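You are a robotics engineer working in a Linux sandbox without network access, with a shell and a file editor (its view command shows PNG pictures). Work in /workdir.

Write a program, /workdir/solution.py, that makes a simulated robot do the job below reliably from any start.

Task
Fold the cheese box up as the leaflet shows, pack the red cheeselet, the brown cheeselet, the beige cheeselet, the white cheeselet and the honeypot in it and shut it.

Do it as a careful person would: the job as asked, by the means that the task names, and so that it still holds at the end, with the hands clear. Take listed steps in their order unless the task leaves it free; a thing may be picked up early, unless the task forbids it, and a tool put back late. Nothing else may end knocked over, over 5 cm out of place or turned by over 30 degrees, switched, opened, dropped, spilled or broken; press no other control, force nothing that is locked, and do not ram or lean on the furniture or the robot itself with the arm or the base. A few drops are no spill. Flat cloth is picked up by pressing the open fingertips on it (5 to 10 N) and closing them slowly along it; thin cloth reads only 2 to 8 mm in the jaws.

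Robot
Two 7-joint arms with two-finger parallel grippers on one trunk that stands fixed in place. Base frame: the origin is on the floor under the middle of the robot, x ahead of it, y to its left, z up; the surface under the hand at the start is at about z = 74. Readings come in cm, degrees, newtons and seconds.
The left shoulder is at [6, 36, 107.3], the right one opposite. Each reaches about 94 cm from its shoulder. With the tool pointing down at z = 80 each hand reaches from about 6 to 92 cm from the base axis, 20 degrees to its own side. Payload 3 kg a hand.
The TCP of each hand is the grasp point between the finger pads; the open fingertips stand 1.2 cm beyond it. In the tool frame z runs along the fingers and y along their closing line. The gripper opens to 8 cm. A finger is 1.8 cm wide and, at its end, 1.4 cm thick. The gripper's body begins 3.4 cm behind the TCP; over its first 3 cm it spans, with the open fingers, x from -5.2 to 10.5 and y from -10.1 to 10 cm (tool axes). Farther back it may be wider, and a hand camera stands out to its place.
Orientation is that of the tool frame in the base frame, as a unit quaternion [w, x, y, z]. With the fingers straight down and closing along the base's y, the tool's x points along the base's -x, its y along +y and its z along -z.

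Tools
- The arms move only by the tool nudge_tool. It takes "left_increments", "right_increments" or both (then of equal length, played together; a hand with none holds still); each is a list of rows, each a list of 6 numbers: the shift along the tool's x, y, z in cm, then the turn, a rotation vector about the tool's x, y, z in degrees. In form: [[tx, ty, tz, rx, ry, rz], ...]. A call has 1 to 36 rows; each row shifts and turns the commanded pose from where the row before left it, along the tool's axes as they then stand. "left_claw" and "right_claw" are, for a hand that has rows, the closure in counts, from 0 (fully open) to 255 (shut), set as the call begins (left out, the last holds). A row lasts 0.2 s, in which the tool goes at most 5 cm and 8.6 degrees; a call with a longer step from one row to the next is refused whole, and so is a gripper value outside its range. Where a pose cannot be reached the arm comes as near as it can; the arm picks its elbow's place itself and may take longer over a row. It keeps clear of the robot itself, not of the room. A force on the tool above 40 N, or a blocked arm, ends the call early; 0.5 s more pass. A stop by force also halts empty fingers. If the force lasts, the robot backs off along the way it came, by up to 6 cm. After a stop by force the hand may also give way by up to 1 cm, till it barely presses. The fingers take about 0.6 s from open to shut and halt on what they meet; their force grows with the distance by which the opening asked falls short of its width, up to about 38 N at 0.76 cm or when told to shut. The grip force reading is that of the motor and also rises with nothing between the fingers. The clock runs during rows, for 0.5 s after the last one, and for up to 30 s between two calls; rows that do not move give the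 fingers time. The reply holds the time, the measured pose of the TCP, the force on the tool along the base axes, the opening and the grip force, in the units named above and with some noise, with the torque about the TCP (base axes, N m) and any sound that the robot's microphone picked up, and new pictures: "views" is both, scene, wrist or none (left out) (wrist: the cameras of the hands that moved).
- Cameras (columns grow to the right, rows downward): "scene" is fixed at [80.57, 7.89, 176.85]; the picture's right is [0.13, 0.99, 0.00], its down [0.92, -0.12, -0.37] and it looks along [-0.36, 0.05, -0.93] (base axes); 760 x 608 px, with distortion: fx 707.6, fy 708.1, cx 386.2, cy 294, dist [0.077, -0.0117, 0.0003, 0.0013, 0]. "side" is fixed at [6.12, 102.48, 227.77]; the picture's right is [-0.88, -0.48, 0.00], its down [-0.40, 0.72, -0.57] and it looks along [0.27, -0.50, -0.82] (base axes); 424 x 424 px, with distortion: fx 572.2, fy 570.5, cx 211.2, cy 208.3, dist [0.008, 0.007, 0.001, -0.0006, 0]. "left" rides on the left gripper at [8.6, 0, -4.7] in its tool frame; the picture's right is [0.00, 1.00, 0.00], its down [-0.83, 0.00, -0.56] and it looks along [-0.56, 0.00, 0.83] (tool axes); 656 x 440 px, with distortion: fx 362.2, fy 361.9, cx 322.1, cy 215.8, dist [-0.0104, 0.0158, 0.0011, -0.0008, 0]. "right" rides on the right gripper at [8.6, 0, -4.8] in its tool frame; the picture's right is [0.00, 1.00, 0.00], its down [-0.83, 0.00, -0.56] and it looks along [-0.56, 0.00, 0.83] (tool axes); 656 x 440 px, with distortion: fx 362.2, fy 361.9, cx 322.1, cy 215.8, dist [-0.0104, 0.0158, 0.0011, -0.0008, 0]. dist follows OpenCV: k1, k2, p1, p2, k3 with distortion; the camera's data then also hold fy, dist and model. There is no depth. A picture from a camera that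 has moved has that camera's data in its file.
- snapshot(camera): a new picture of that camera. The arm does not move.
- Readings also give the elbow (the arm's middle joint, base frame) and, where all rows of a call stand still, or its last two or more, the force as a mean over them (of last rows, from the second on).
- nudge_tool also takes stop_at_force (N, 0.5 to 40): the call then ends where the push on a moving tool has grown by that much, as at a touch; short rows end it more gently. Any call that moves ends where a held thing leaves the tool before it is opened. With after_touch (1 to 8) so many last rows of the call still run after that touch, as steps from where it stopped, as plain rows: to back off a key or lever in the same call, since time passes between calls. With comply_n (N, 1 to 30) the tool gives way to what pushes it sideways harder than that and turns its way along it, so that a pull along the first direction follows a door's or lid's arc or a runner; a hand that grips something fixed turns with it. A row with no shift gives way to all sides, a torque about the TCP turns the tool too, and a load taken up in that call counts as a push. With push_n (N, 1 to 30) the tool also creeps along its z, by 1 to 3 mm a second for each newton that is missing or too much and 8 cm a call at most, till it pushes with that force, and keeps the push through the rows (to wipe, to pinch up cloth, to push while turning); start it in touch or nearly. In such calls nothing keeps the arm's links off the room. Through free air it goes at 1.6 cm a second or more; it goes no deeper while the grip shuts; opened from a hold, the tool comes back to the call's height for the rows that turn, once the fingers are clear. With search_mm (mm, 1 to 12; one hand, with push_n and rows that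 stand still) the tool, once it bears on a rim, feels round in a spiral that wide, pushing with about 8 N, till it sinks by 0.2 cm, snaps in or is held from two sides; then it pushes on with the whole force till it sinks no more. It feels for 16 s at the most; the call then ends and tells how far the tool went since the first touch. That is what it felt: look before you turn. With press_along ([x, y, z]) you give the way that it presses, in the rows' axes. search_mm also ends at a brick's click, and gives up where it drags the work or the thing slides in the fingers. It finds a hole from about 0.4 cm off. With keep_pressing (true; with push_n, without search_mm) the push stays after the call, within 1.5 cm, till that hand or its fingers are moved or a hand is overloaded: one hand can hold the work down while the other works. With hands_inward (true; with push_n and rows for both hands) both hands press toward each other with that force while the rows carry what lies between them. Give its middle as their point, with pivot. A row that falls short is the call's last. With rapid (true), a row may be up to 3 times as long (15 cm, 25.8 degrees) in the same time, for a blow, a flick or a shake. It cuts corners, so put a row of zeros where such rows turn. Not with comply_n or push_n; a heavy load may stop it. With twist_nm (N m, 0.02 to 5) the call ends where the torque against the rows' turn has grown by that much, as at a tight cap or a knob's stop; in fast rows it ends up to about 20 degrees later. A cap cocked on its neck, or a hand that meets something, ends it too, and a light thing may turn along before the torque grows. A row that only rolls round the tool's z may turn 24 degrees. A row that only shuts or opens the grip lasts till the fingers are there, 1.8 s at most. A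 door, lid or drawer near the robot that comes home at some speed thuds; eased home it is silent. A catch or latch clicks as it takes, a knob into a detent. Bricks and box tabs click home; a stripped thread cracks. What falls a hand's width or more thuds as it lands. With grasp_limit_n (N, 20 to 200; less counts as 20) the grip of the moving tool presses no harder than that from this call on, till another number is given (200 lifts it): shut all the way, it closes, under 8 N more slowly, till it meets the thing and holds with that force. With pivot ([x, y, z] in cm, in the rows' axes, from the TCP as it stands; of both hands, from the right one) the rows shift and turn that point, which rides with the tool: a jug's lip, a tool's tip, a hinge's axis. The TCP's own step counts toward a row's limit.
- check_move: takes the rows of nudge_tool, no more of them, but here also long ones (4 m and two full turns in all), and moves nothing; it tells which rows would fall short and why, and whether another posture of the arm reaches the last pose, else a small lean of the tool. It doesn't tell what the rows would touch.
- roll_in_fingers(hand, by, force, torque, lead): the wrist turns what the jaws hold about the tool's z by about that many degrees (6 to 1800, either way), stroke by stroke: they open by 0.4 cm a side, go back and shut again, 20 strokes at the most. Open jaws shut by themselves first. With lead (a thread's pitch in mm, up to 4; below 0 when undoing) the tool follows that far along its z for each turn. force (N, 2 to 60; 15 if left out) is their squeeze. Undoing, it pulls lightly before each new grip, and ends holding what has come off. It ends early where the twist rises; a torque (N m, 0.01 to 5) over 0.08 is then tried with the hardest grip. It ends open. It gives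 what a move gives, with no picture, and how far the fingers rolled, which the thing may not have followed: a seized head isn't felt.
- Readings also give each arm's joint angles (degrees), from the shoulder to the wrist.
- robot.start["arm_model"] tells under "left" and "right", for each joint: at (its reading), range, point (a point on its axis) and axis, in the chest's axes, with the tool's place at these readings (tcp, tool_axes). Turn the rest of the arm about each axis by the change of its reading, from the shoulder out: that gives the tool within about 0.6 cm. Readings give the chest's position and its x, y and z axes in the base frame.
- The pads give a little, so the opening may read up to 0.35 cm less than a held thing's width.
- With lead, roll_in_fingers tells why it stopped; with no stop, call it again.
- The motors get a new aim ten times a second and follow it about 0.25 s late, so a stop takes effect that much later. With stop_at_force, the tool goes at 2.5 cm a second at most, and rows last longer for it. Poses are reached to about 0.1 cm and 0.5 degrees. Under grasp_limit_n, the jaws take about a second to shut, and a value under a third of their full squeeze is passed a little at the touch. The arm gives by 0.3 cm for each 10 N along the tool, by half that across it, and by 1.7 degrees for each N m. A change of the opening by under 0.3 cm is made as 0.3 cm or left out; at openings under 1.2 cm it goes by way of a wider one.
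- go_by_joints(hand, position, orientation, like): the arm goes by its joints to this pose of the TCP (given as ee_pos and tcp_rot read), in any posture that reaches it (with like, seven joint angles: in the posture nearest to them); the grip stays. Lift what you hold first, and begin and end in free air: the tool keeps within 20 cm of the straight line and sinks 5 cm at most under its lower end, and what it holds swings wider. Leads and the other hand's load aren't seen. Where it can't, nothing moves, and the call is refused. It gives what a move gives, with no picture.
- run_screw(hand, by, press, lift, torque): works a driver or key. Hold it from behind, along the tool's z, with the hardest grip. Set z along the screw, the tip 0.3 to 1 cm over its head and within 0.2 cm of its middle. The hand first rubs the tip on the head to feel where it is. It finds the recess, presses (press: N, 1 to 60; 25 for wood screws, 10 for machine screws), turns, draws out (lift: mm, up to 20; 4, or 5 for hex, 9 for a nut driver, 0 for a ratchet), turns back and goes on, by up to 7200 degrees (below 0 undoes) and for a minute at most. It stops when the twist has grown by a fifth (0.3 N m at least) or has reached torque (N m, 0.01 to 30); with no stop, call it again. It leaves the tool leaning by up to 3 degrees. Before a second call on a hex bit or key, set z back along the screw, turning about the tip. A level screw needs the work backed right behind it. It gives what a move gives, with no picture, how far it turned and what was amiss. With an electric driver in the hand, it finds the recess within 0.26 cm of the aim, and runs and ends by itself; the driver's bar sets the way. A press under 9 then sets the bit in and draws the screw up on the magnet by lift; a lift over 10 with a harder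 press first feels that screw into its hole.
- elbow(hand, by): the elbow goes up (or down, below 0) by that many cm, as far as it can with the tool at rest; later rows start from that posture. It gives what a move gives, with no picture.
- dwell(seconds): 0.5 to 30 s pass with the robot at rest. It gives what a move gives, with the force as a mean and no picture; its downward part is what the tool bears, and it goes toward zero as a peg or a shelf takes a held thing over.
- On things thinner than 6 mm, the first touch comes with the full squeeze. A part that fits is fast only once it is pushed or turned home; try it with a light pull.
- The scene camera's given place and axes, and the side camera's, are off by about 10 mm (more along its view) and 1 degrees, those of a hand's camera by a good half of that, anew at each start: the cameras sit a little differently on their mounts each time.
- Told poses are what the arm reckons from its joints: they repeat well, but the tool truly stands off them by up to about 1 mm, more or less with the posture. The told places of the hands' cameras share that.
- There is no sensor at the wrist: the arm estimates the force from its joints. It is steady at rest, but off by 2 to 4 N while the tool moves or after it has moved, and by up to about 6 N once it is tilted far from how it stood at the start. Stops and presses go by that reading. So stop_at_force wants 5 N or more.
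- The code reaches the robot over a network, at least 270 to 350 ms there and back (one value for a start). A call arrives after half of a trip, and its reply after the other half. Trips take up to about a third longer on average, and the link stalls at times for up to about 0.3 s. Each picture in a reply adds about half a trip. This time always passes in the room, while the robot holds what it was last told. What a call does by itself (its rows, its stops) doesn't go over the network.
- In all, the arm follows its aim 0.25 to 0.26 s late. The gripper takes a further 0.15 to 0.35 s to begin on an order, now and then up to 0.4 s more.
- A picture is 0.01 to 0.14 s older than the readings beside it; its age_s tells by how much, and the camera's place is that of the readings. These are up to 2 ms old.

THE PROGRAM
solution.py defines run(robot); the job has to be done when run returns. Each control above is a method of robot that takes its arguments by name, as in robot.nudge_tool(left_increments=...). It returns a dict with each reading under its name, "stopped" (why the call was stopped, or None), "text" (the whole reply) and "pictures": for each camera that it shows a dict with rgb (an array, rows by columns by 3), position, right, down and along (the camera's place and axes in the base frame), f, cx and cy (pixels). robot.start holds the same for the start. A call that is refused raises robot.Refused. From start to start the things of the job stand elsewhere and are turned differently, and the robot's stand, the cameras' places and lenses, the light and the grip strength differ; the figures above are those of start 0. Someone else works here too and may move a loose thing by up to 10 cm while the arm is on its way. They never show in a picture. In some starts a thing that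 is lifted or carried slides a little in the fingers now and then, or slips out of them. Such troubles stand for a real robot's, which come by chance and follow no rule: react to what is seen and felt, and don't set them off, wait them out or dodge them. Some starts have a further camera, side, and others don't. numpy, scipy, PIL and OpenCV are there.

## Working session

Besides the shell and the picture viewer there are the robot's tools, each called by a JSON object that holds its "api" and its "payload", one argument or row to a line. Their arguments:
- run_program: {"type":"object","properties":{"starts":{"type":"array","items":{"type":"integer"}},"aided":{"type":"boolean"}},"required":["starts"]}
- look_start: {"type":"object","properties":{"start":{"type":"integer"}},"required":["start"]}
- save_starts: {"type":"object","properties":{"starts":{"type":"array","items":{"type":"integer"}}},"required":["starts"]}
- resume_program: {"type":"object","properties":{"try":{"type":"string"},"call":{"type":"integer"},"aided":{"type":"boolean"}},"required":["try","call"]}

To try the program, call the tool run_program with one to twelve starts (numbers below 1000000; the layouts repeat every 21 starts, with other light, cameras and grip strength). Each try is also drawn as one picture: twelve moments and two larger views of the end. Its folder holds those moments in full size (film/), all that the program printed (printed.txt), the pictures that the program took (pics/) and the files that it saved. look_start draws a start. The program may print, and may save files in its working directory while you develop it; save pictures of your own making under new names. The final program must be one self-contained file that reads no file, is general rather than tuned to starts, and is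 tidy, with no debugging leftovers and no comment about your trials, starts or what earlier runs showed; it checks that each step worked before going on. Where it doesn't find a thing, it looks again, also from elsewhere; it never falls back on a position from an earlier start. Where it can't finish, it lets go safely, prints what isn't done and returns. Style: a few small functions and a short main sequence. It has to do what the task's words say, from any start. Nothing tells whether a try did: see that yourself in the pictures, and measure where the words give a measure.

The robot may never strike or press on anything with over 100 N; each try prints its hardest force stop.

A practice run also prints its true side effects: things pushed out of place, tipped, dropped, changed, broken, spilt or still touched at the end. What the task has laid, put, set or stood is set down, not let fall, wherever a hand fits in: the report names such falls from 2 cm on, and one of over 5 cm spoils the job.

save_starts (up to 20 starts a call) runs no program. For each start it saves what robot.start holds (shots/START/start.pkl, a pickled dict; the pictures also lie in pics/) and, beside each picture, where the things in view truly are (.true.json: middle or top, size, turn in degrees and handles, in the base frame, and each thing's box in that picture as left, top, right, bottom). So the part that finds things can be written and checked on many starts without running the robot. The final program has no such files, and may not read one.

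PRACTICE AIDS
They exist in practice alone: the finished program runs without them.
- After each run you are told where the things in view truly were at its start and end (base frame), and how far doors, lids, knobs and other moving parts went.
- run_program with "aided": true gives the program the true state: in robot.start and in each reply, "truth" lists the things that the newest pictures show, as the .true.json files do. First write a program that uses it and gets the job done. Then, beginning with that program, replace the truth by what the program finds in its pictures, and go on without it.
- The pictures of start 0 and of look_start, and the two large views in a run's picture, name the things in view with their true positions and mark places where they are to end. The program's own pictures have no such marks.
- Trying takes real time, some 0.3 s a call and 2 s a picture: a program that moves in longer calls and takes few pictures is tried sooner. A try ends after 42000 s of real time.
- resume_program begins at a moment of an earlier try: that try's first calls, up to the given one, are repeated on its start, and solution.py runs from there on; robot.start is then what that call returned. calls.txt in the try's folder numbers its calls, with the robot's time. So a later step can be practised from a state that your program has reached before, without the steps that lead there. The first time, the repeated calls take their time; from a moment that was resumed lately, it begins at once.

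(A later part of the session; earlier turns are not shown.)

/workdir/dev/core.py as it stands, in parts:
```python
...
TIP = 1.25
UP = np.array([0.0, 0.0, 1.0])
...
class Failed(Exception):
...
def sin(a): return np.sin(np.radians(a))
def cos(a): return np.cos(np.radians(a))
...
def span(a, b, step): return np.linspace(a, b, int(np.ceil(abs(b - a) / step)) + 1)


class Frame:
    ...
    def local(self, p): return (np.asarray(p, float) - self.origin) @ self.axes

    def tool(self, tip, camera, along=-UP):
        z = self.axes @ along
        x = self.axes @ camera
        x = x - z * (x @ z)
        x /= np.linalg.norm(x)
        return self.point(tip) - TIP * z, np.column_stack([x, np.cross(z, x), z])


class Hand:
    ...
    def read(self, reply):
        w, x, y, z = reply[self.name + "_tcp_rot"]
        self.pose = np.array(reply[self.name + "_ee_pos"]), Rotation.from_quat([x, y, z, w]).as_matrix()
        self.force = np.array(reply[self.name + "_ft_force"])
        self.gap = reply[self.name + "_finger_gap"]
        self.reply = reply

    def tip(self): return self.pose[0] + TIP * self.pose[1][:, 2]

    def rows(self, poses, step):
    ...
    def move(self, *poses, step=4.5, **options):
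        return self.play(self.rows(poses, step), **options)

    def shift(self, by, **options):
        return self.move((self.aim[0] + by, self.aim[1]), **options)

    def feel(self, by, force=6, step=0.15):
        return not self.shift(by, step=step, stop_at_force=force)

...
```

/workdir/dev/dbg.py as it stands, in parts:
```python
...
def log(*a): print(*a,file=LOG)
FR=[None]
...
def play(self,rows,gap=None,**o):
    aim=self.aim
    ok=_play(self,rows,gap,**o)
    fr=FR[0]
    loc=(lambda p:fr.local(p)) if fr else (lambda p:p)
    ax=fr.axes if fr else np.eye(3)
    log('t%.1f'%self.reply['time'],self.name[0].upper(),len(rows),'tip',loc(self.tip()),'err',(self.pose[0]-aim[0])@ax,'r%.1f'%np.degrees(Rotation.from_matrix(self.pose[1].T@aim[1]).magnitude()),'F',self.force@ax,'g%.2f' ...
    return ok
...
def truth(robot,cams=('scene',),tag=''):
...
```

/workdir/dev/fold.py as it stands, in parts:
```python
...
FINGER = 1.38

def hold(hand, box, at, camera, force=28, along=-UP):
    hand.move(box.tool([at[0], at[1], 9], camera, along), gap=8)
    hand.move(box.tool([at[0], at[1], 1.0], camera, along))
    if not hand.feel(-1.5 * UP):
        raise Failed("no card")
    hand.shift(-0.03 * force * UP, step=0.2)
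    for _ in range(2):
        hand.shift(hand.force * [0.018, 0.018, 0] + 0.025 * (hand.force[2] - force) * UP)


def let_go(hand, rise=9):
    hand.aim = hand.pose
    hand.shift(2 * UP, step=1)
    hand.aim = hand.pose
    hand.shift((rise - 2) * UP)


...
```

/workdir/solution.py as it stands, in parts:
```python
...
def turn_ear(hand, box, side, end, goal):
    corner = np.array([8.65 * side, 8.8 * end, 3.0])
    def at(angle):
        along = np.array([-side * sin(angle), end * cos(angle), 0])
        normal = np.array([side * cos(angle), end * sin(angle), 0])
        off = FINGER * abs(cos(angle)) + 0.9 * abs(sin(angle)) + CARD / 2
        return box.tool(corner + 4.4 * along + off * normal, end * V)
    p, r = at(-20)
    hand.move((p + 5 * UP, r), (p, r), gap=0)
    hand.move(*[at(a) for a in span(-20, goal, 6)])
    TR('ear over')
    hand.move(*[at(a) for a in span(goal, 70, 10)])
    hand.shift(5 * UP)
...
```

{"api": "run_program", "payload": {
  "starts": [15],
  "aided": true
}}

```text
start 15: the program ran to its end; ended at 109 s after 64 calls; force stops 0; side effects: pw box is still touched; picture: runs/013_start15/film.png
truly, at the start (base frame, cm): cheese box middle [51.5, 5.8, 74.1], turned 3.0 degrees; red cheeselet middle [44.6, 47.6, 75.2], turned 106.0 degrees; cheese box inside top [51.5, 6.0, 74.3], turned 3.0 degrees; brown cheeselet middle [63.6, 48.2, 75.2], turned 24.0 degrees; beige cheeselet middle [75.3, 31.6, 75.2], turned 150.0 degrees; white cheeselet middle [60.9, -23.9, 75.2], turned -144.0 degrees; honeypot middle [79.2, -22.6, 75.5], turned 165.0 degrees; cheese box wall top middle [52.1, -8.6, 74.1], turned to -0.0 degrees (shut 90.0, open 0.0); cheese box front wall middle [52.0, -5.8, 74.1], turned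 to -0.0 degrees (shut 90.0, open 0.0); cheese box inner wall middle [52.2, -11.3, 74.1], turned to 0.0 degrees (shut 90.0, open 0.0); cheese box left front ear middle [40.9, -6.4, 74.1], turned to -0.0 degrees (shut 90.0, open 0.0); cheese box left lid wing middle [40.4, 28.4, 74.1], turned to 0.0 degrees (shut 90.0, open 0.0); cheese box left side middle [40.4, 5.3, 74.1], turned to 0.0 degrees (shut 90.0, open 0.0); cheese box right front ear middle [63.1, -5.4, 74.1], turned to -0.0 degrees (shut 90.0, open 0.0); cheese box lid middle [50.5, 28.5, 74.1], turned to 0.0 degrees (shut 90.0, open 0.0); cheese box lid flap middle [50.0, 39.1, 74.1], turned to 0.0 degrees (shut 90.0, open 0.0)
truly, at the end (base frame, cm): cheese box middle [53.3, 5.7, 74.1], turned 0.0 degrees; red cheeselet middle [44.6, 47.6, 75.2], turned 106.0 degrees; cheese box inside top [53.3, 5.8, 74.3], turned 0.0 degrees; brown cheeselet middle [63.6, 48.2, 75.2], turned 24.0 degrees; beige cheeselet middle [75.3, 31.6, 75.2], turned 150.0 degrees; white cheeselet middle [60.9, -23.9, 75.2], turned -144.0 degrees; honeypot middle [79.2, -22.6, 75.5], turned 165.0 degrees; cheese box front wall middle [53.3, -6.0, 74.2], turned to 0.0 degrees (shut 90.0, open 0.0); cheese box left back ear middle [42.2, 17.2, 74.2], turned to 0.0 degrees (shut 90.0, open 0.0); cheese box wall top middle [53.3, -8.8, 74.2], turned to -0.0 degrees (shut 90.0, open 0.0); cheese box left side middle [42.2, 5.6, 74.2], turned to 0.5 degrees (shut 90.0, open 0.0); cheese box left front ear middle [42.2, -6.1, 74.2], turned to 0.0 degrees (shut 90.0, open 0.0); cheese box inner wall middle [53.3, -11.5, 74.2], turned to -0.0 degrees (shut 90.0, open 0.0); cheese box right side middle [64.4, 5.7, 74.2], turned to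 0.0 degrees (shut 90.0, open 0.0); cheese box right front ear middle [64.4, -6.1, 74.2], turned to 0.0 degrees (shut 90.0, open 0.0); cheese box back wall middle [53.3, 17.3, 74.1], turned to 0.0 degrees (shut 90.0, open 0.0)
truly, parts that move: cheese box wall top turns from 90 (shut) to 0 (open) degrees: -0 at the start, -0 to -0 on the way, -0 at the end; cheese box front wall turns from 90 (shut) to 0 (open) degrees: -0 at the start, -0 to -0 on the way, 0 at the end; cheese box inner wall turns from 90 (shut) to 0 (open) degrees: 0 at the start, 0 to 0 on the way, -0 at the end; cheese box left front ear turns from 90 (shut) to 0 (open) degrees: -0 at the start, -0 to -0 on the way, 0 at the end; cheese box left lid wing turns from 90 (shut) to 0 (open) degrees: 0 at the start, 0 to 0 on the way, 0 at the end; cheese box left side turns from 90 (shut) to 0 (open) degrees: 0 at the start, 0 to 0.5 on the way, 0.5 at the end; cheese box right front ear turns from 90 (shut) to 0 (open) degrees: -0 at the start, -0 to -0 on the way, 0 at the end; cheese box lid turns from 90 (shut) to 0 (open) degrees: 0 at the start, 0 to 0 on the way, -0 at the end
```

```bash
cd /workdir && dev/lg | grep -E "RESULT"; dev/lg | grep -v -E "RESULT|TRUTH" | cut -c1-170 | sed -n 7,26p
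```

```text
RESULT left side pre 0.4 tilt 0 face 1.38 f0 -0.4 f1 [-0.25 -1.19 -0.5 ] angle -0.0 of 14 edge [-13.59   6.97  -0.02] [53.1, 5.5, 74.1]
RESULT left side pre 0.2 tilt 0 face 1.38 f0 0.5 f1 [-0.31 -0.29  0.6 ] angle 0.0 of 14 edge [-15.13   6.99  -0.01] [53.2, 5.6, 74.1]
RESULT left side pre 0.4 tilt 0 face 1.38 f0 0.2 f1 [-0.3   0.01 -1.  ] angle 0.0 of 14 edge [-13.62   7.04  -0.03] [53.2, 5.6, 74.1]
RESULT left side pre 0.6 tilt 0 face 1.38 f0 0.6 f1 [-0.45 -1.18 -0.4 ] angle 0.5 of 14 edge [-13.46   6.98  -0.02] [53.2, 5.6, 74.1]
RESULT left side pre 0.3 tilt 10 face 1.38 f0 0.1 f1 [ 0.39 -0.22  1.3 ] angle 0.5 of 14 edge [-13.66   6.93   0.21] [53.3, 5.6, 74.1]
RESULT left side pre 0.3 tilt 18 face 1.38 f0 -0.5 f1 [1.41 0.14 0.1 ] angle 0.5 of 14 edge [-15.55   7.04   0.44] [53.3, 5.7, 74.1]
t14.6 R 1 tip [ 0.05 -4.96  0.26] err [0.17 0.11 1.11] r0.4 F [-4.19 -4.32 23.2 ] g7.99 oF [0.5  0.08 0.9 ]   
t15.6 R 1 tip [ 0.06 -4.96  0.26] err [0.25 0.19 1.23] r0.5 F [-1.75 -3.33 23.9 ] g7.99 oF [0.51 0.18 1.  ]   
t18.5 L 6 tip [-15.89   7.06  10.03] err [0.11 0.06 0.03] r0.1 F [-1.13 -0.75 -0.4 ] g0.00 oF [-1.64 -3.23 23.7 ]   
t20.7 L 3 tip [-16.04   6.95   0.94] err [ 0.04 -0.04  0.04] r0.1 F [-0.83 -0.56  0.4 ] g0.00 oF [-0.65 -1.07 23.3 ]   
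t23.6 L 11 tip [-16.09   6.97  -0.05] err [-0.01 -0.03  0.55] r0.1 F [-0.4  -0.08  1.  ] g0.00 oF [0.61 0.27 1.5 ] STOP w's line, as far along as the tool got  
t24.6 L 1 tip [-15.96   6.93  -0.06] err [ 0.13 -0.04 -0.04] r0.1 F [-1.03 -0.76  0.8 ] g0.00 oF [0.73 0.57 0.4 ]   
t28.9 L 17 tip [-13.4    7.01   0.  ] err [0.19 0.04 0.02] r0.1 F [-0.3   0.01  0.4 ] g0.00 oF [0.81 0.26 0.7 ]   
t30.2 L 2 tip [-13.08   7.     0.  ] err [0.11 0.03 0.02] r0.1 F [-0.12 -0.4   0.6 ] g0.00 oF [1.   0.06 0.8 ]   
t31.5 L 2 tip [-13.09   7.    -0.01] err [0.1  0.03 0.01] r0.1 F [ 0.38 -0.42  0.1 ] g0.00 oF [0.91 0.26 0.4 ]   
t33.1 L 4 tip [-12.96   6.97   1.13] err [ 0.09  0.   -0.02] r0.1 F [-0.25 -1.19 -0.5 ] g0.00 oF [0.53 0.68 0.4 ]   
t34.8 L 1 tip [-14.35   7.02   1.14] err [ 0.19  0.05 -0.01] r0.3 F [ 0.77 -0.73 -0.5 ] g0.00 oF [ 1.12  0.45 -0.4 ]   
t36.6 R 5 tip [ 0.09 -4.94  0.26] err [0.04 0.03 0.  ] r0.1 F [-8.01 -6.86 26.9 ] g8.00 oF [ 0.87 -0.64 -0.3 ]   
t37.9 L 2 tip [-16.     7.02   0.93] err [0.08 0.02 0.03] r0.1 F [ 0.59 -0.33  1.5 ] g0.00 oF [-7.7  -4.37 26.3 ]   
t40.6 L 11 tip [-15.96   6.99  -0.03] err [ 0.12 -0.01  0.57] r0.1 F [-0.5  -0.08  0.2 ] g0.00 oF [-7.16 -5.69 24.1 ] STOP w's line, as far along as the tool got  
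t41.7 L 1 tip [-15.96   6.98  -0.02] err [-0.   -0.01 -0.02] r0.0 F [-0.6  -0.07  0.3 ] g0.00 oF [-7.05 -5.5  24.2 ]   
t44.0 L 17 tip [-15.13   6.99  -0.01] err [-1.67  0.   -0.01] r0.0 F [0.34 0.99 0.8 ] g0.00 oF [-6.63 -5.22 23.6 ] STOP w's line, as far along as the tool got  
t45.3 L 2 tip [-14.98   7.03   0.02] err [-0.05  0.03  0.03] r0.0 F [-0.47  0.72  0.7 ] g0.00 oF [-6.64 -5.32 23.7 ]   
t46.5 L 2 tip [-14.98   7.02   0.03] err [-0.05  0.02  0.04] r0.0 F [-0.47  0.72  0.6 ] g0.00 oF [-6.64 -5.32 23.8 ]   
t48.2 L 4 tip [-14.81   6.99   1.18] err [-0.02 -0.    0.02] r0.0 F [-0.31 -0.29  0.6 ] g0.00 oF [-6.94 -5.3  24.4 ]   
t49.8 L 1 tip [-16.22   7.01   1.09] err [ 0.06  0.02 -0.07] r0.2 F [ 1.16 -0.95 -0.4 ] g0.00 oF [-4.41 -4.61 24.7 ]   
```

```bash
cd /workdir
python3 - <<'E'
s=open('dev/fold.py').read()
a=s.index('    hand.shift(-0.03 * force'); b=s.index('def let_go')
s=s[:a]+"    hand.play([[0.0] * 6] * 4, push_n=force, keep_pressing=True)\n\n\n"+s[b:]
s=s.replace('force=28','force=25')
open('dev/fold.py','w').write(s)
E
cat > dev/exp.py <<'E'
def lift_test(hand, box, hinge, out, width, camera, name, preload, tilt=0, top=14, face=FINGER, up=0.08):
    along = -UP*cos(tilt) - out*sin(tilt)
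    def pose(reach,height): return box.tool(hinge + (reach+face*cos(tilt))*out + (height+face*sin(tilt))*UP, camera, along)
    hand.move(pose(width+0.9,2), pose(width+0.9,0.5), gap=0)
    hand.feel(-1.2*UP,6)
    hand.shift(up*UP)
    o=box.axes@out
    hit=hand.feel(-2.0*o,6)
    p,r=hand.aim
    hand.shift(-preload*o,step=0.2)
    f0=hand.force@o
    hand.move(*[(p-(preload+width*(1-cos(a)))*o+width*sin(a)*UP,r) for a in span(0,top,3.5)[1:]])
    f1=hand.force.copy()
    T=truth(hand.robot,[hand.name])
    now=T.get('cheese box '+name,{}).get('now')
    log('RESULT',name,'pre',preload,'tilt',tilt,'hit',hit,'f0 %.1f'%f0,'f1',f1@box.axes,'angle',now,'of',top,'edge',box.local(p+TIP*r[:,2]),T.get('cheese box',{}).get('centre'))
    hand.shift(1.5*o)

def run(robot):
    K,F=Hand(robot,'left'),Hand(robot,'right')
    box=Frame([51.5,5.8,74.0],[cos(2.5),sin(2.5),0],[-sin(2.5),cos(2.5),0]); FR[0]=box
    K.move(box.tool([0,25,18],V),gap=0); F.move(box.tool([0,-20,18],-V))
    hold(F,box,(0,-5),-V)
    for s,name in ((-1,'left side'),(1,'right side')):
        K.move(box.tool([s*16,7,10],V))
        for pre,tilt in ((0.2,0),(0.4,0),(0.6,0),(0.3,10),(0.3,18)):
            lift_test(K,box,np.array([s*8.65,7,0]),s*U,4.85,V,name,pre,tilt)
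        K.shift(10*UP)
E
dev/mk
```

```text
(no output)
```

{"api": "run_program", "payload": {
  "starts": [15],
  "aided": true
}}

```text
start 15: the program ran to its end; ended at 149 s after 90 calls; force stops 0; side effects: pw box is still touched; picture: runs/014_start15/film.png
truly, at the start (base frame, cm): cheese box middle [51.5, 5.8, 74.1], turned 3.0 degrees; red cheeselet middle [44.6, 47.6, 75.2], turned 106.0 degrees; cheese box inside top [51.5, 6.0, 74.3], turned 3.0 degrees; brown cheeselet middle [63.6, 48.2, 75.2], turned 24.0 degrees; beige cheeselet middle [75.3, 31.6, 75.2], turned 150.0 degrees; white cheeselet middle [60.9, -23.9, 75.2], turned -144.0 degrees; honeypot middle [79.2, -22.6, 75.5], turned 165.0 degrees; cheese box wall top middle [52.1, -8.6, 74.1], turned to -0.0 degrees (shut 90.0, open 0.0); cheese box front wall middle [52.0, -5.8, 74.1], turned to -0.0 degrees (shut 90.0, open 0.0); cheese box inner wall middle [52.2, -11.3, 74.1], turned to 0.0 degrees (shut 90.0, open 0.0); cheese box left front ear middle [40.9, -6.4, 74.1], turned to -0.0 degrees (shut 90.0, open 0.0); cheese box left lid wing middle [40.4, 28.4, 74.1], turned to 0.0 degrees (shut 90.0, open 0.0); cheese box left side middle [40.4, 5.3, 74.1], turned to 0.0 degrees (shut 90.0, open 0.0); cheese box right front ear middle [63.1, -5.4, 74.1], turned to -0.0 degrees (shut 90.0, open 0.0); cheese box lid middle [50.5, 28.5, 74.1], turned to 0.0 degrees (shut 90.0, open 0.0); cheese box lid flap middle [50.0, 39.1, 74.1], turned to 0.0 degrees (shut 90.0, open 0.0)
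truly, at the end (base frame, cm): cheese box middle [51.7, 6.1, 74.1], turned 3.0 degrees; red cheeselet middle [44.6, 47.6, 75.2], turned 106.0 degrees; cheese box inside top [51.7, 6.3, 74.3], turned 3.0 degrees; brown cheeselet middle [63.6, 48.2, 75.2], turned 24.0 degrees; beige cheeselet middle [75.3, 31.6, 75.2], turned 150.0 degrees; white cheeselet middle [60.9, -23.9, 75.2], turned -144.0 degrees; honeypot middle [79.2, -22.6, 75.5], turned 165.0 degrees; cheese box front wall middle [52.3, -5.5, 74.2], turned to 0.0 degrees (shut 90.0, open 0.0); cheese box wall top middle [52.5, -8.3, 74.2], turned to -0.0 degrees (shut 90.0, open 0.0); cheese box left side middle [40.6, 5.5, 74.2], turned to 0.0 degrees (shut 90.0, open 0.0); cheese box inner wall middle [52.6, -11.0, 74.2], turned to -0.0 degrees (shut 90.0, open 0.0); cheese box right side middle [62.8, 6.7, 74.2], turned to 0.0 degrees (shut 90.0, open 0.0); cheese box left front ear middle [41.2, -6.2, 74.2], turned to 0.0 degrees (shut 90.0, open 0.0); cheese box right front ear middle [63.4, -5.0, 74.2], turned to 0.0 degrees (shut 90.0, open 0.0); cheese box right back ear middle [62.1, 18.3, 74.2], turned to 0.0 degrees (shut 90.0, open 0.0); cheese box back wall middle [51.0, 17.7, 74.1], turned to 0.0 degrees (shut 90.0, open 0.0)
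truly, parts that move: cheese box wall top turns from 90 (shut) to 0 (open) degrees: -0 at the start, -0 to -0 on the way, -0 at the end; cheese box front wall turns from 90 (shut) to 0 (open) degrees: -0 at the start, -0 to -0 on the way, 0 at the end; cheese box inner wall turns from 90 (shut) to 0 (open) degrees: 0 at the start, 0 to 0 on the way, -0 at the end; cheese box left front ear turns from 90 (shut) to 0 (open) degrees: -0 at the start, -0 to -0 on the way, 0 at the end; cheese box left lid wing turns from 90 (shut) to 0 (open) degrees: 0 at the start, 0 to 0 on the way, 0 at the end; cheese box left side turns from 90 (shut) to 0 (open) degrees: 0 at the start, 0 to 11 on the way, 0 at the end; cheese box right front ear turns from 90 (shut) to 0 (open) degrees: -0 at the start, -0 to -0 on the way, 0 at the end; cheese box lid turns from 90 (shut) to 0 (open) degrees: 0 at the start, 0 to 0 on the way, -0 at the end
```

```bash
cd /workdir && dev/lg | grep -E "RESULT"
```

```text
RESULT left side pre 0.2 tilt 0 hit True f0 4.1 f1 [-0.22 -0.49  0.5 ] angle 0.0 of 14 edge [-14.8    7.09   0.04] [51.7, 5.9, 74.1]
RESULT left side pre 0.4 tilt 0 hit True f0 6.7 f1 [-4.64  1.4  -3.4 ] angle 11.0 of 14 edge [-14.65   6.97   0.05] [51.8, 6.0, 74.1]
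RESULT left side pre 0.6 tilt 0 hit True f0 9.6 f1 [-7.74  1.64 -2.4 ] angle 11.0 of 14 edge [-14.49   6.96   0.04] [52.1, 6.0, 74.1]
RESULT left side pre 0.3 tilt 10 hit False f0 0.6 f1 [ 0.11  0.2  -0.3 ] angle 0.0 of 14 edge [-13.71   7.     0.27] [52.1, 6.0, 74.1]
RESULT left side pre 0.3 tilt 18 hit False f0 0.0 f1 [-0.04 -0.9   0.2 ] angle 0.0 of 14 edge [-13.75   6.96   0.46] [52.1, 6.0, 74.1]
RESULT right side pre 0.2 tilt 0 hit True f0 4.1 f1 [ 3.5  -0.05 -3.  ] angle 10.9 of 14 edge [15.36  7.15  0.09] [51.9, 6.1, 74.1]
RESULT right side pre 0.4 tilt 0 hit True f0 7.0 f1 [ 7.65  0.97 -2.3 ] angle 12.6 of 14 edge [15.28  6.93  0.08] [51.8, 6.1, 74.1]
RESULT right side pre 0.6 tilt 0 hit True f0 12.1 f1 [10.73  2.73 -2.2 ] angle 13.5 of 14 edge [15.09  7.07  0.04] [51.6, 6.1, 74.1]
RESULT right side pre 0.3 tilt 10 hit False f0 0.3 f1 [ 0.07 -0.7   1.9 ] angle 0.0 of 14 edge [13.67  6.92  0.24] [51.7, 6.1, 74.1]
RESULT right side pre 0.3 tilt 18 hit False f0 0.1 f1 [0.34 0.99 0.  ] angle 0.0 of 14 edge [13.75  7.04  0.42] [51.7, 6.1, 74.1]
```

```bash
cd /workdir
cat > dev/fold.py <<'E'

CARD = 0.3
FINGER = 1.38
STILL = [[0.0] * 6]


def hold(hand, box, at, camera, force=28, along=-UP, gap=8):
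    hand.move(box.tool([at[0], at[1], 9], camera, along), gap=gap)
    hand.move(box.tool([at[0], at[1], 1.0], camera, along))
    if not hand.feel(-1.5 * UP):
        raise Failed("no card")
    hand.play(STILL * 4, push_n=force, keep_pressing=True)
    for _ in range(2):
        give = hand.rows([(hand.aim[0] + hand.force * [0.02, 0.02, 0], hand.aim[1])], 1)
        hand.play(give + STILL * 2, push_n=force, keep_pressing=True)


def let_go(hand, rise=9):
    hand.aim = hand.pose
    hand.shift(2 * UP, step=1)
    hand.aim = hand.pose
    hand.shift((rise - 2) * UP)


def pusher(box, hinge, out, camera):
    def at(angle, radius, drop=0.0):
        reach = radius * cos(angle) + CARD / 2 * sin(angle) + FINGER
        height = radius * sin(angle) + CARD / 2 * (1 - cos(angle)) - drop
        return box.tool(hinge + reach * out + max(height, 0.05) * UP, camera)
    return at


def lift_panel(hand, box, hinge, out, width, camera, top=55, preload=0.6):
    start = hinge + (width + FINGER + 0.7) * out
    hand.move(box.tool(start + 8 * UP, camera), box.tool(start + 0.5 * UP, camera), gap=0)
    hand.feel(-1.0 * UP)
    hand.shift(0.08 * UP)
    o = box.axes @ out
    hand.feel(-1.6 * o)
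    edge = box.local(hand.tip()) @ out - FINGER
    p, r = hand.aim
    hand.move((p - preload * o, r), *[(p - (preload * cos(a) + width * (1 - cos(a))) * o + width * sin(a) * UP, r) for a in span(3, top, 3)], step=0.3)
    return edge
E
cat > dev/exp.py <<'E'
def run(robot):
    K,F=Hand(robot,'left'),Hand(robot,'right')
    box=Frame([51.5,5.8,74.0],[cos(2.5),sin(2.5),0],[-sin(2.5),cos(2.5),0]); FR[0]=box
    TR=lambda tag:truth(robot,['left'],tag)
    K.move(box.tool([0,25,18],V),gap=0); F.move(box.tool([0,-20,18],-V))
    hold(F,box,(3,-5),-V)
    hinge=np.array([-8.65,7,0]); w=4.85
    log('edge',lift_panel(K,box,hinge,-U,w,V)); TR('lifted')
    at=pusher(box,hinge,-U,V)
    K.move(at(40,w+0.6),at(20,w+0.6,1.1),step=1); TR('rest')
    K.move(*[at(a,w,1.1) for a in span(22,90,5)])
    for g,wait,n in [(110,0,1),(110,25,1),(110,0,3),(140,0,1),(155,0,1),(165,0,1),(175,0,1),(186,0,1)]:
        for i in range(n):
            K.move(*[at(a,w-1.1) for a in span(90,g,6)])
            if wait: robot.dwell(seconds=wait)
            if i==n-1: TR('over')
            K.move(*[at(a,w-1.1) for a in span(g,90,8)],*[at(a,w,1.1) for a in span(90,40,10)])
            if i==n-1: TR('rest')
            K.move(*[at(a,w,1.1) for a in span(40,90,10)])
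    K.move(at(60,w,1.1)); robot.dwell(seconds=30); TR('end')
E
dev/mk
```

```text
(no output)
```

{"api": "run_program", "payload": {
  "starts": [15],
  "aided": true
}}

```text
start 15: the program ran to its end; ended at 189 s after 67 calls; force stops 0; side effects: pw box is still touched; picture: runs/015_start15/film.png
truly, at the start (base frame, cm): cheese box middle [51.5, 5.8, 74.1], turned 3.0 degrees; red cheeselet middle [44.6, 47.6, 75.2], turned 106.0 degrees; cheese box inside top [51.5, 6.0, 74.3], turned 3.0 degrees; brown cheeselet middle [63.6, 48.2, 75.2], turned 24.0 degrees; beige cheeselet middle [75.3, 31.6, 75.2], turned 150.0 degrees; white cheeselet middle [60.9, -23.9, 75.2], turned -144.0 degrees; honeypot middle [79.2, -22.6, 75.5], turned 165.0 degrees; cheese box wall top middle [52.1, -8.6, 74.1], turned to -0.0 degrees (shut 90.0, open 0.0); cheese box front wall middle [52.0, -5.8, 74.1], turned to -0.0 degrees (shut 90.0, open 0.0); cheese box inner wall middle [52.2, -11.3, 74.1], turned to 0.0 degrees (shut 90.0, open 0.0); cheese box left front ear middle [40.9, -6.4, 74.1], turned to -0.0 degrees (shut 90.0, open 0.0); cheese box left lid wing middle [40.4, 28.4, 74.1], turned to 0.0 degrees (shut 90.0, open 0.0); cheese box left side middle [40.4, 5.3, 74.1], turned to 0.0 degrees (shut 90.0, open 0.0); cheese box right front ear middle [63.1, -5.4, 74.1], turned to -0.0 degrees (shut 90.0, open 0.0); cheese box lid middle [50.5, 28.5, 74.1], turned to 0.0 degrees (shut 90.0, open 0.0); cheese box lid flap middle [50.0, 39.1, 74.1], turned to 0.0 degrees (shut 90.0, open 0.0)
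truly, at the end (base frame, cm): cheese box middle [51.6, 5.8, 74.1], turned 2.0 degrees; red cheeselet middle [44.6, 47.6, 75.2], turned 106.0 degrees; cheese box inside top [51.6, 6.0, 74.3], turned 2.0 degrees; brown cheeselet middle [63.6, 48.2, 75.2], turned 24.0 degrees; beige cheeselet middle [75.3, 31.6, 75.2], turned 150.0 degrees; white cheeselet middle [60.9, -23.9, 75.2], turned -144.0 degrees; honeypot middle [79.2, -22.6, 75.5], turned 165.0 degrees; cheese box left back ear middle [41.0, 16.3, 76.7], turned to -42.3 degrees (shut 90.0, open 0.0); cheese box front wall middle [52.1, -5.8, 74.2], turned to 0.0 degrees (shut 90.0, open 0.0); cheese box left side middle [43.2, 5.5, 76.6], turned to 94.5 degrees (shut 90.0, open 0.0); cheese box right side middle [62.8, 6.2, 74.2], turned to 0.0 degrees (shut 90.0, open 0.0); cheese box wall top middle [52.2, -8.6, 74.2], turned to -0.0 degrees (shut 90.0, open 0.0); cheese box right front ear middle [63.2, -5.5, 74.2], turned to 0.0 degrees (shut 90.0, open 0.0); cheese box inner wall middle [52.3, -11.3, 74.2], turned to -0.0 degrees (shut 90.0, open 0.0); cheese box back wall middle [51.2, 17.4, 74.2], turned to 0.0 degrees (shut 90.0, open 0.0); cheese box left front ear middle [41.6, -5.5, 76.7], turned to -42.2 degrees (shut 90.0, open 0.0)
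truly, parts that move: cheese box wall top turns from 90 (shut) to 0 (open) degrees: -0 at the start, -0 to -0 on the way, -0 at the end; cheese box front wall turns from 90 (shut) to 0 (open) degrees: -0 at the start, -0 to -0 on the way, 0 at the end; cheese box inner wall turns from 90 (shut) to 0 (open) degrees: 0 at the start, 0 to 0 on the way, -0 at the end; cheese box left front ear turns from 90 (shut) to 0 (open) degrees: -0 at the start, -78.9 to -0 on the way, -42.2 at the end; cheese box left lid wing turns from 90 (shut) to 0 (open) degrees: 0 at the start, 0 to 0 on the way, 0 at the end; cheese box left side turns from 90 (shut) to 0 (open) degrees: 0 at the start, 0 to 161.6 on the way, 94.5 at the end; cheese box right front ear turns from 90 (shut) to 0 (open) degrees: -0 at the start, -0 to -0 on the way, 0 at the end; cheese box lid turns from 90 (shut) to 0 (open) degrees: 0 at the start, 0 to 0 on the way, 0 at the end
```

```bash
cd /workdir && dev/lg | cut -c1-150 | sed -n 6,14p;  dev/lg | grep -B1 -E "TRUTH" | grep -v '^--' | sed -E 's/(BW|FW|IW|LBE|LFE|RFE|RS|WT)=[-0-9.]+ ?//g' | cut -c1-125
```

```text
t13.2 R 4 tip [ 3.04 -4.9   0.22] err [ 0.02  0.01 -0.04] r0.3 F [-10.66  -5.64  28.  ] g7.98 oF [ 0.23  0.69 -0.3 ]   
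t14.7 R 3 tip [ 3.05 -4.9   0.22] err [ 0.24  0.12 -0.04] r0.3 F [-5.28 -4.07 28.1 ] g7.98 oF [ 0.33  0.69 -0.4 ]   
t16.2 R 3 tip [ 3.05 -4.91  0.23] err [ 0.35  0.19 -0.03] r0.5 F [-0.9  -0.06 28.2 ] g7.98 oF [ 0.23  0.69 -0.4 ]   
t19.5 L 8 tip [-15.58   7.07   0.5 ] err [-0.01  0.08  0.  ] r0.1 F [-0.78  0.53 -0.5 ] g0.00 oF [-1.22 -0.35 28.4 ]   
t21.7 L 7 tip [-15.64   7.01  -0.04] err [-0.06  0.01  0.46] r0.1 F [-1.   -0.06 -1.  ] g0.00 oF [-1.3   0.06 28.3 ] STOP w's line, as far along as th
t22.8 L 1 tip [-15.6    7.    -0.02] err [ 0.04 -0.01 -0.06] r0.1 F [-1.02 -0.36 -0.6 ] g0.00 oF [-0.91 -0.26 28.1 ]   
t25.1 L 11 tip [-14.89   7.01   0.1 ] err [-0.85  0.01  0.06] r0.1 F [-0.52 -0.48 -0.1 ] g0.00 oF [-1.   -0.06 27.9 ] STOP w's line, as far along as t
t30.4 L 22 tip [-12.46   7.02   3.97] err [ 0.02  0.   -0.1 ] r0.1 F [-0.23 -0.79  1.1 ] g0.00 oF [ 1.99 -0.39 27.1 ]   
edge 13.506405136876158
edge 13.506405136876158
   TRUTH lifted [51.7, 5.8, 74.1] 2.0 0 LS=19.6 
t32.9 L 5 tip [-15.14   7.05   0.71] err [ 0.07  0.05 -0.06] r0.1 F [ 0.24 -1.31  0.9 ] g0.00 oF [ 1.59 -0.27 27.6 ]   
   TRUTH rest [51.7, 5.8, 74.1] 2.0 0 LS=19.6 
t39.2 L 5 tip [-8.89  6.94  3.81] err [-0.01 -0.06  0.08] r0.1 F [-3.13 -0.66  2.5 ] g0.00 oF [ 1.5  -0.07 27.9 ]   
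   TRUTH over [51.7, 5.8, 74.1] 2.0 0 LS=104.3 
t42.7 L 10 tip [-13.83   7.03   1.96] err [ 0.01  0.03 -0.09] r0.1 F [-0.22 -0.49  0.4 ] g0.00 oF [ 1.49 -0.17 28.  ]   
   TRUTH rest [51.7, 5.8, 74.1] 2.0 0 LS=54.1 
t47.3 L 5 tip [-8.88  6.99  3.75] err [ 0.01 -0.01  0.02] r0.1 F [-3.57  0.76  4.8 ] g0.00 oF [ 1.89 -0.28 27.5 ]   
   TRUTH over [51.7, 5.8, 74.1] 2.0 0 LS=104.8 
t76.5 L 10 tip [-13.75   7.05   1.89] err [ 0.09  0.05 -0.16] r0.1 F [ 0.28 -0.51  1.3 ] g0.00 oF [ 1.8   0.02 27.6 ]   
   TRUTH rest [51.7, 5.8, 74.1] 2.0 0 LS=61.4 
t94.6 L 5 tip [-8.81  7.01  3.69] err [ 0.08  0.01 -0.04] r0.3 F [-3.05 -0.97  3.5 ] g0.00 oF [ 1.59 -0.37 28.  ]   
   TRUTH over [51.7, 5.8, 74.1] 2.0 0 LS=106.4 
t97.9 L 10 tip [-13.75   7.01   1.98] err [ 0.08  0.01 -0.07] r0.2 F [0.24 0.99 2.1 ] g0.00 oF [ 1.59 -0.27 27.8 ]   
   TRUTH rest [51.7, 5.8, 74.1] 2.0 0 LS=62.0 
t103.4 L 10 tip [-7.16  6.98  2.81] err [ 0.09 -0.02  0.13] r0.3 F [-2.15 -1.21  5.7 ] g0.00 oF [ 1.5  -0.07 27.9 ]   
   TRUTH over [51.7, 5.8, 74.1] 2.0 0 LS=135.2 
t107.7 L 14 tip [-13.75   7.06   1.95] err [ 0.09  0.06 -0.1 ] r0.2 F [ 0.98 -0.54  0.6 ] g0.00 oF [ 2.1   0.01 27.1 ]   
   TRUTH rest [51.7, 5.8, 74.1] 2.0 0 LS=72.7 
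t114.3 L 12 tip [-6.76  6.91  2.27] err [-0.07 -0.09  0.4 ] r0.2 F [-8.98  2.99 14.9 ] g0.00 oF [ 2.4 -0.1 26.9]   
   TRUTH over [51.7, 5.8, 74.1] 2.0 0 LS=144.5 
t118.8 L 16 tip [-13.78   6.95   1.93] err [ 0.06 -0.05 -0.12] r0.2 F [0.91 0.26 1.  ] g0.00 oF [ 1.59 -0.17 27.8 ]   
   TRUTH rest [51.7, 5.8, 74.1] 2.0 0 LS=80.2 
t125.1 L 14 tip [-6.52  6.92  1.9 ] err [-0.09 -0.08  0.63] r0.6 F [-9.62  2.02 20.  ] g0.00 oF [ 2.3 -0.1 27.2]   
   TRUTH over [51.7, 5.8, 74.1] 2.0 0 LS=151.1 
t129.9 L 17 tip [-13.78   7.     1.94] err [ 0.06 -0.   -0.11] r0.1 F [-0.27  0.61  0.8 ] g0.00 oF [ 1.19 -0.25 28.1 ]   
   TRUTH rest [51.7, 5.8, 74.1] 2.0 0 LS=86.4 
t136.6 L 16 tip [-6.24  6.91  1.23] err [ 0.05 -0.09  0.6 ] r0.6 F [-6.92  1.9  18.3 ] g0.00 oF [ 2.3 -0.1 27.3]   
   TRUTH over [51.7, 5.8, 74.1] 2.0 0 LS=160.6 
t141.6 L 18 tip [-13.84   7.     1.91] err [ 0.    0.   -0.14] r0.1 F [ 1.16 -0.85  0.3 ] g0.00 oF [ 1.68 -0.47 27.6 ]   
   TRUTH rest [51.7, 5.8, 74.1] 2.0 0 LS=91.5 
t148.5 L 17 tip [-6.21  6.94  1.06] err [ 0.06 -0.06  1.01] r0.7 F [-11.85   3.62  30.4 ] g0.00 oF [ 2.7  -0.02 27.  ]   
   TRUTH over [51.7, 5.8, 74.1] 2.0 0 LS=161.6 
t153.7 L 19 tip [-13.81   6.96   1.94] err [ 0.03 -0.04 -0.11] r0.2 F [-0.91 -0.16  1.4 ] g0.00 oF [ 1.39 -0.26 27.7 ]   
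   TRUTH rest [51.7, 5.8, 74.1] 2.0 0 LS=94.5 
t157.4 L 1 tip [-12.46   6.96   3.13] err [ 0.12 -0.04 -0.05] r0.3 F [ 1.57 -0.77  0.5 ] g0.00 oF [ 1.39 -0.26 27.9 ]   
   TRUTH end [51.6, 5.8, 74.1] 2.0 0 LS=94.5 
```

```bash
cd /workdir && dev/lg | grep -E "TRUTH" | sed -E 's/(BW|FW|IW|RFE|RS|WT)=[-0-9.]+ ?//g' | cut -c1-125 | sed -n 7,20p
```

```text
   TRUTH over [51.7, 5.8, 74.1] 2.0 0 LBE=0.0 LFE=0.0 LS=106.4 
   TRUTH rest [51.7, 5.8, 74.1] 2.0 0 LBE=0.0 LFE=0.0 LS=62.0 
   TRUTH over [51.7, 5.8, 74.1] 2.0 0 LBE=-1.6 LFE=-1.6 LS=135.2 
   TRUTH rest [51.7, 5.8, 74.1] 2.0 0 LBE=-1.3 LFE=-1.3 LS=72.7 
   TRUTH over [51.7, 5.8, 74.1] 2.0 0 LBE=-20.8 LFE=-20.8 LS=144.5 
   TRUTH rest [51.7, 5.8, 74.1] 2.0 0 LBE=-8.9 LFE=-8.9 LS=80.2 
   TRUTH over [51.7, 5.8, 74.1] 2.0 0 LBE=-42.2 LFE=-42.2 LS=151.1 
   TRUTH rest [51.7, 5.8, 74.1] 2.0 0 LBE=-29.5 LFE=-29.5 LS=86.4 
   TRUTH over [51.7, 5.8, 74.1] 2.0 0 LBE=-77.0 LFE=-77.0 LS=160.6 
   TRUTH rest [51.7, 5.8, 74.1] 2.0 0 LBE=-38.5 LFE=-38.5 LS=91.5 
   TRUTH over [51.7, 5.8, 74.1] 2.0 0 LBE=-78.9 LFE=-78.9 LS=161.6 
   TRUTH rest [51.7, 5.8, 74.1] 2.0 0 LBE=-42.3 LFE=-42.3 LS=94.5 
   TRUTH end [51.6, 5.8, 74.1] 2.0 0 LBE=-42.3 LFE=-42.2 LS=94.5 
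```

View /workdir/runs/015_start15/film.png

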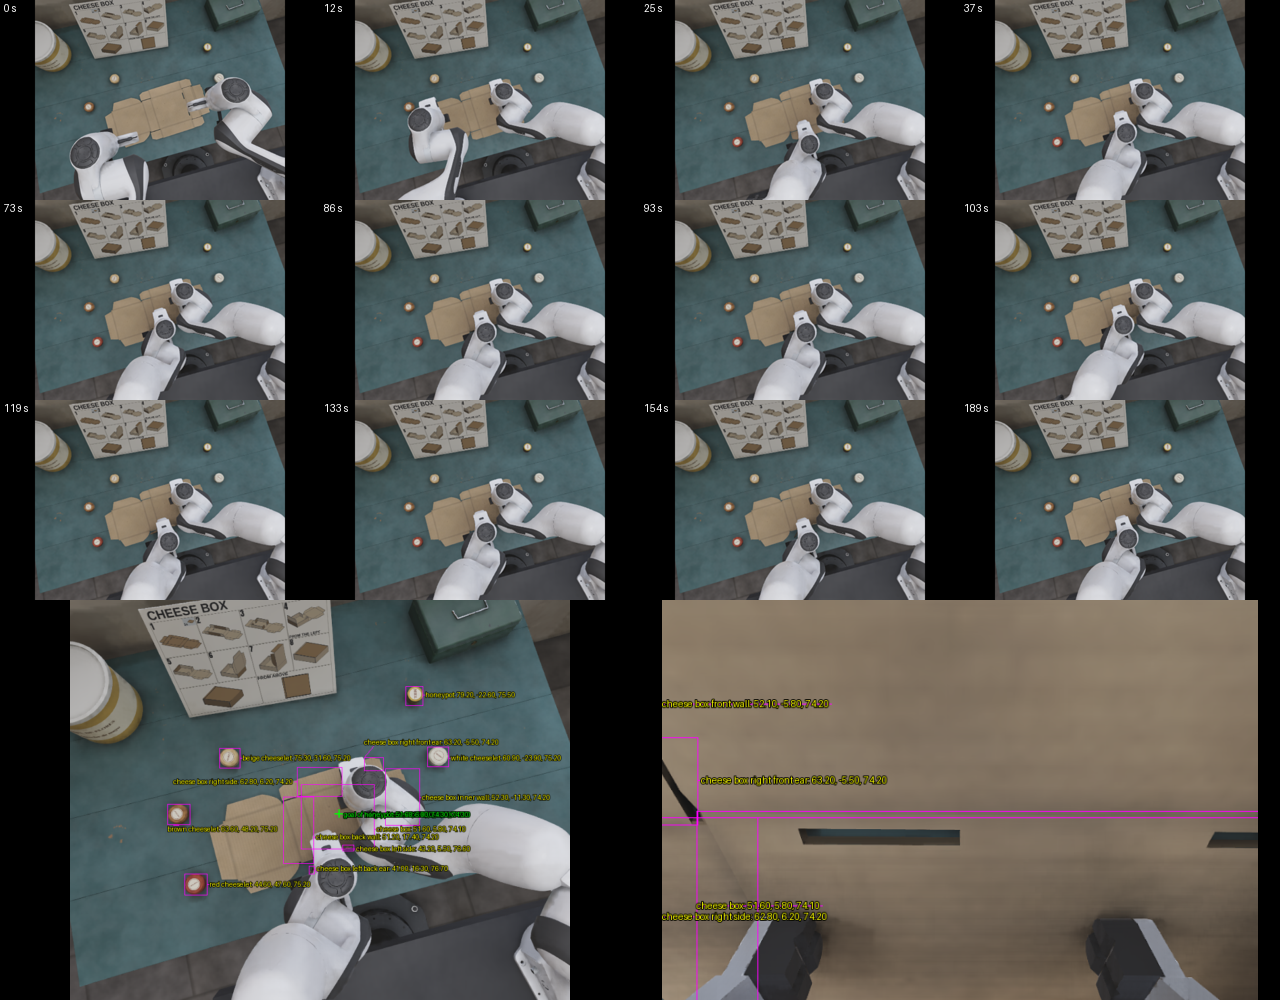

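```bash
cd /workdir
cat > dev/fold.py <<'E'

CARD = 0.3
FINGER = 1.38
STILL = [[0.0] * 6]


def hold(hand, box, at, camera, force=28, tilt=0, gap=8):
    along = camera * sin(tilt) - UP * cos(tilt)
    hand.shift((88 - hand.aim[0][2]) * UP * (hand.aim[0][2] < 88))
    hand.move(box.tool([at[0], at[1], 13], camera, along), gap=gap)
    hand.move(box.tool([at[0], at[1], 1.0], camera, along))
    if not hand.feel(-1.5 * UP):
        raise Failed("no card")
    down = (hand.aim[1].T @ -UP).round(3).tolist()
    hand.play(STILL * 4, push_n=force, keep_pressing=True, press_along=down)
    for _ in range(2):
        give = hand.rows([(hand.aim[0] + hand.force * [0.02, 0.02, 0], hand.aim[1])], 1)
        hand.play(give + STILL * 2, push_n=force, keep_pressing=True, press_along=down)


def let_go(hand, rise=12):
    hand.aim = hand.pose
    hand.shift(2 * UP, step=1)
    hand.aim = hand.pose
    hand.shift((rise - 2) * UP)


def touch_edge(hand, box, at, out, camera):
    start = at + (FINGER + 0.7) * out
    hand.move(box.tool(start + 9 * UP, camera), box.tool(start + 0.5 * UP, camera), gap=0)
    hand.feel(-1.0 * UP)
    hand.shift(0.08 * UP)
    hand.feel(-1.6 * box.axes @ out)
    return (box.local(hand.tip()) - at) @ out - FINGER


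def lift_panel(hand, box, hinge, out, width, camera, top=55, preload=0.55):
    off = touch_edge(hand, box, hinge + width * out, out, camera)
    (p, r), o = hand.aim, box.axes @ out
    hand.move(*[(p - width * o + (width - preload) * (cos(a) * o + sin(a) * UP), r) for a in span(0, top, 3)], step=0.3)
    TR('lifted')
    hand.shift(1.2 * o + 0.6 * UP, step=1)
    hand.shift(5 * UP)
    return off


def fold_over(hand, box, hinge, out, width, camera, goal, wait, start=20):
    def at(angle, radius, drop=0.0):
        reach = radius * cos(angle) + CARD / 2 * sin(angle) + FINGER
        height = radius * sin(angle) + CARD / 2 * (1 - cos(angle)) - drop
        return box.tool(hinge + reach * out + max(height, 0.2) * UP, camera)
    p, r = at(start, width + 0.8, 1.4)
    hand.move((p + 8 * UP, r), (p, r), gap=0)
    hand.move(*[at(a, width, 1.1) for a in span(start, 90, 5)], *[at(a, width - 1.1) for a in span(95, goal, 5)])
    for w in wait:
        hand.robot.dwell(seconds=w)
    TR('over')
    hand.move(*[at(a, width - 1.1) for a in span(goal, 90, 8)], at(60, width, 1.1))
    hand.shift(6 * UP)
    TR('rest')


def turn_ear(hand, box, side, end, goal, wait=0):
    def at(angle):
        corner = np.array([(8.65 + 0.7 * min(1, (angle / 110) ** 2)) * side, 8.8 * end, 3.0])
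        along = np.array([-side * sin(angle), end * cos(angle), 0])
        normal = np.array([side * cos(angle), end * sin(angle), 0])
        off = FINGER * abs(cos(angle)) + 0.9 * abs(sin(angle)) + CARD / 2
        return box.tool(corner + 4.2 * along + off * normal, end * V)
    p, r = at(0)
    p = p + 2.5 * side * box.axes @ U
    hand.move((p + 6 * UP, r), (p, r), gap=0)
    hand.move(*[at(a) for a in span(0, goal, 6)])
    if wait:
        hand.robot.dwell(seconds=wait)
    TR('ear over')
    hand.move(*[at(a) for a in span(goal, 60, 10)])
    hand.shift(6 * UP)
    TR('ear rest')


def lift_wall(hand, box, end, side, half, radius, top, preload=0.55):
    off = touch_edge(hand, box, np.array([side * half, end * (9.15 + radius), 0]), side * U, end * V)
    (p, r), o, e = hand.aim, side * box.axes @ U, end * box.axes @ V
    hand.move(*[(p - preload * o + radius * ((cos(a) - 1) * e + sin(a) * UP), r) for a in span(0, top, 3)], step=0.45)
    TR('wall lifted')
    hand.move(*[(p - preload * o + radius * ((cos(a) - 1) * e + sin(a) * UP), r) for a in span(top, top * 0.6, 6)])
    hand.shift(2 * o)
    hand.shift(8 * UP)
    TR('wall rest')
    return off
E
cat > dev/exp.py <<'E'
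def run(robot):
    global TR
    K,F=Hand(robot,'left'),Hand(robot,'right')
    box=Frame([51.5,5.8,74.0],[cos(2.5),sin(2.5),0],[-sin(2.5),cos(2.5),0]); FR[0]=box
    W=[K]
    TR=lambda tag:truth(robot,[W[0].name],tag)
    K.move(box.tool([0,25,18],V),gap=0); F.move(box.tool([0,-20,18],-V))
    hold(F,box,(0,-5),-V)
    for s in (-1,1):
        log('off',lift_panel(K,box,np.array([s*8.65,7,0]),s*U,4.85,V))
    let_go(F); hold(F,box,(0,-18.3),-V)
    for s,w in ((-1,[5]),(1,[30])):
        fold_over(K,box,np.array([s*8.65,-3,0]),s*U,4.85,V,138,w)
    turn_ear(K,box,-1,1,135); turn_ear(K,box,1,1,150)
    hold(K,box,(0,19),V); let_go(F); W[0]=F
    turn_ear(F,box,-1,-1,135,3); turn_ear(F,box,1,-1,135,10)
    F.move(box.tool([0,-20,14],-V))
    let_go(K); hold(K,box,(-0.5,3),-U,tilt=6)
    log('off',lift_wall(F,box,-1,-1,8.05,8.0,70))
E
dev/mk
cat > dev/tr <<'E'
#!/bin/bash
# truth lines with the call before, compact
/workdir/dev/lg | grep -B1 -E "TRUTH|^off|RES" | grep -v '^--' | sed -E 's/ [A-Z]+=-?0\.[0-4]//g; s/ STOP.*/ STOP/; s/  +/ /g' | cut -c1-${1:-135}
E
chmod +x dev/tr
```

```text
(no output)
```

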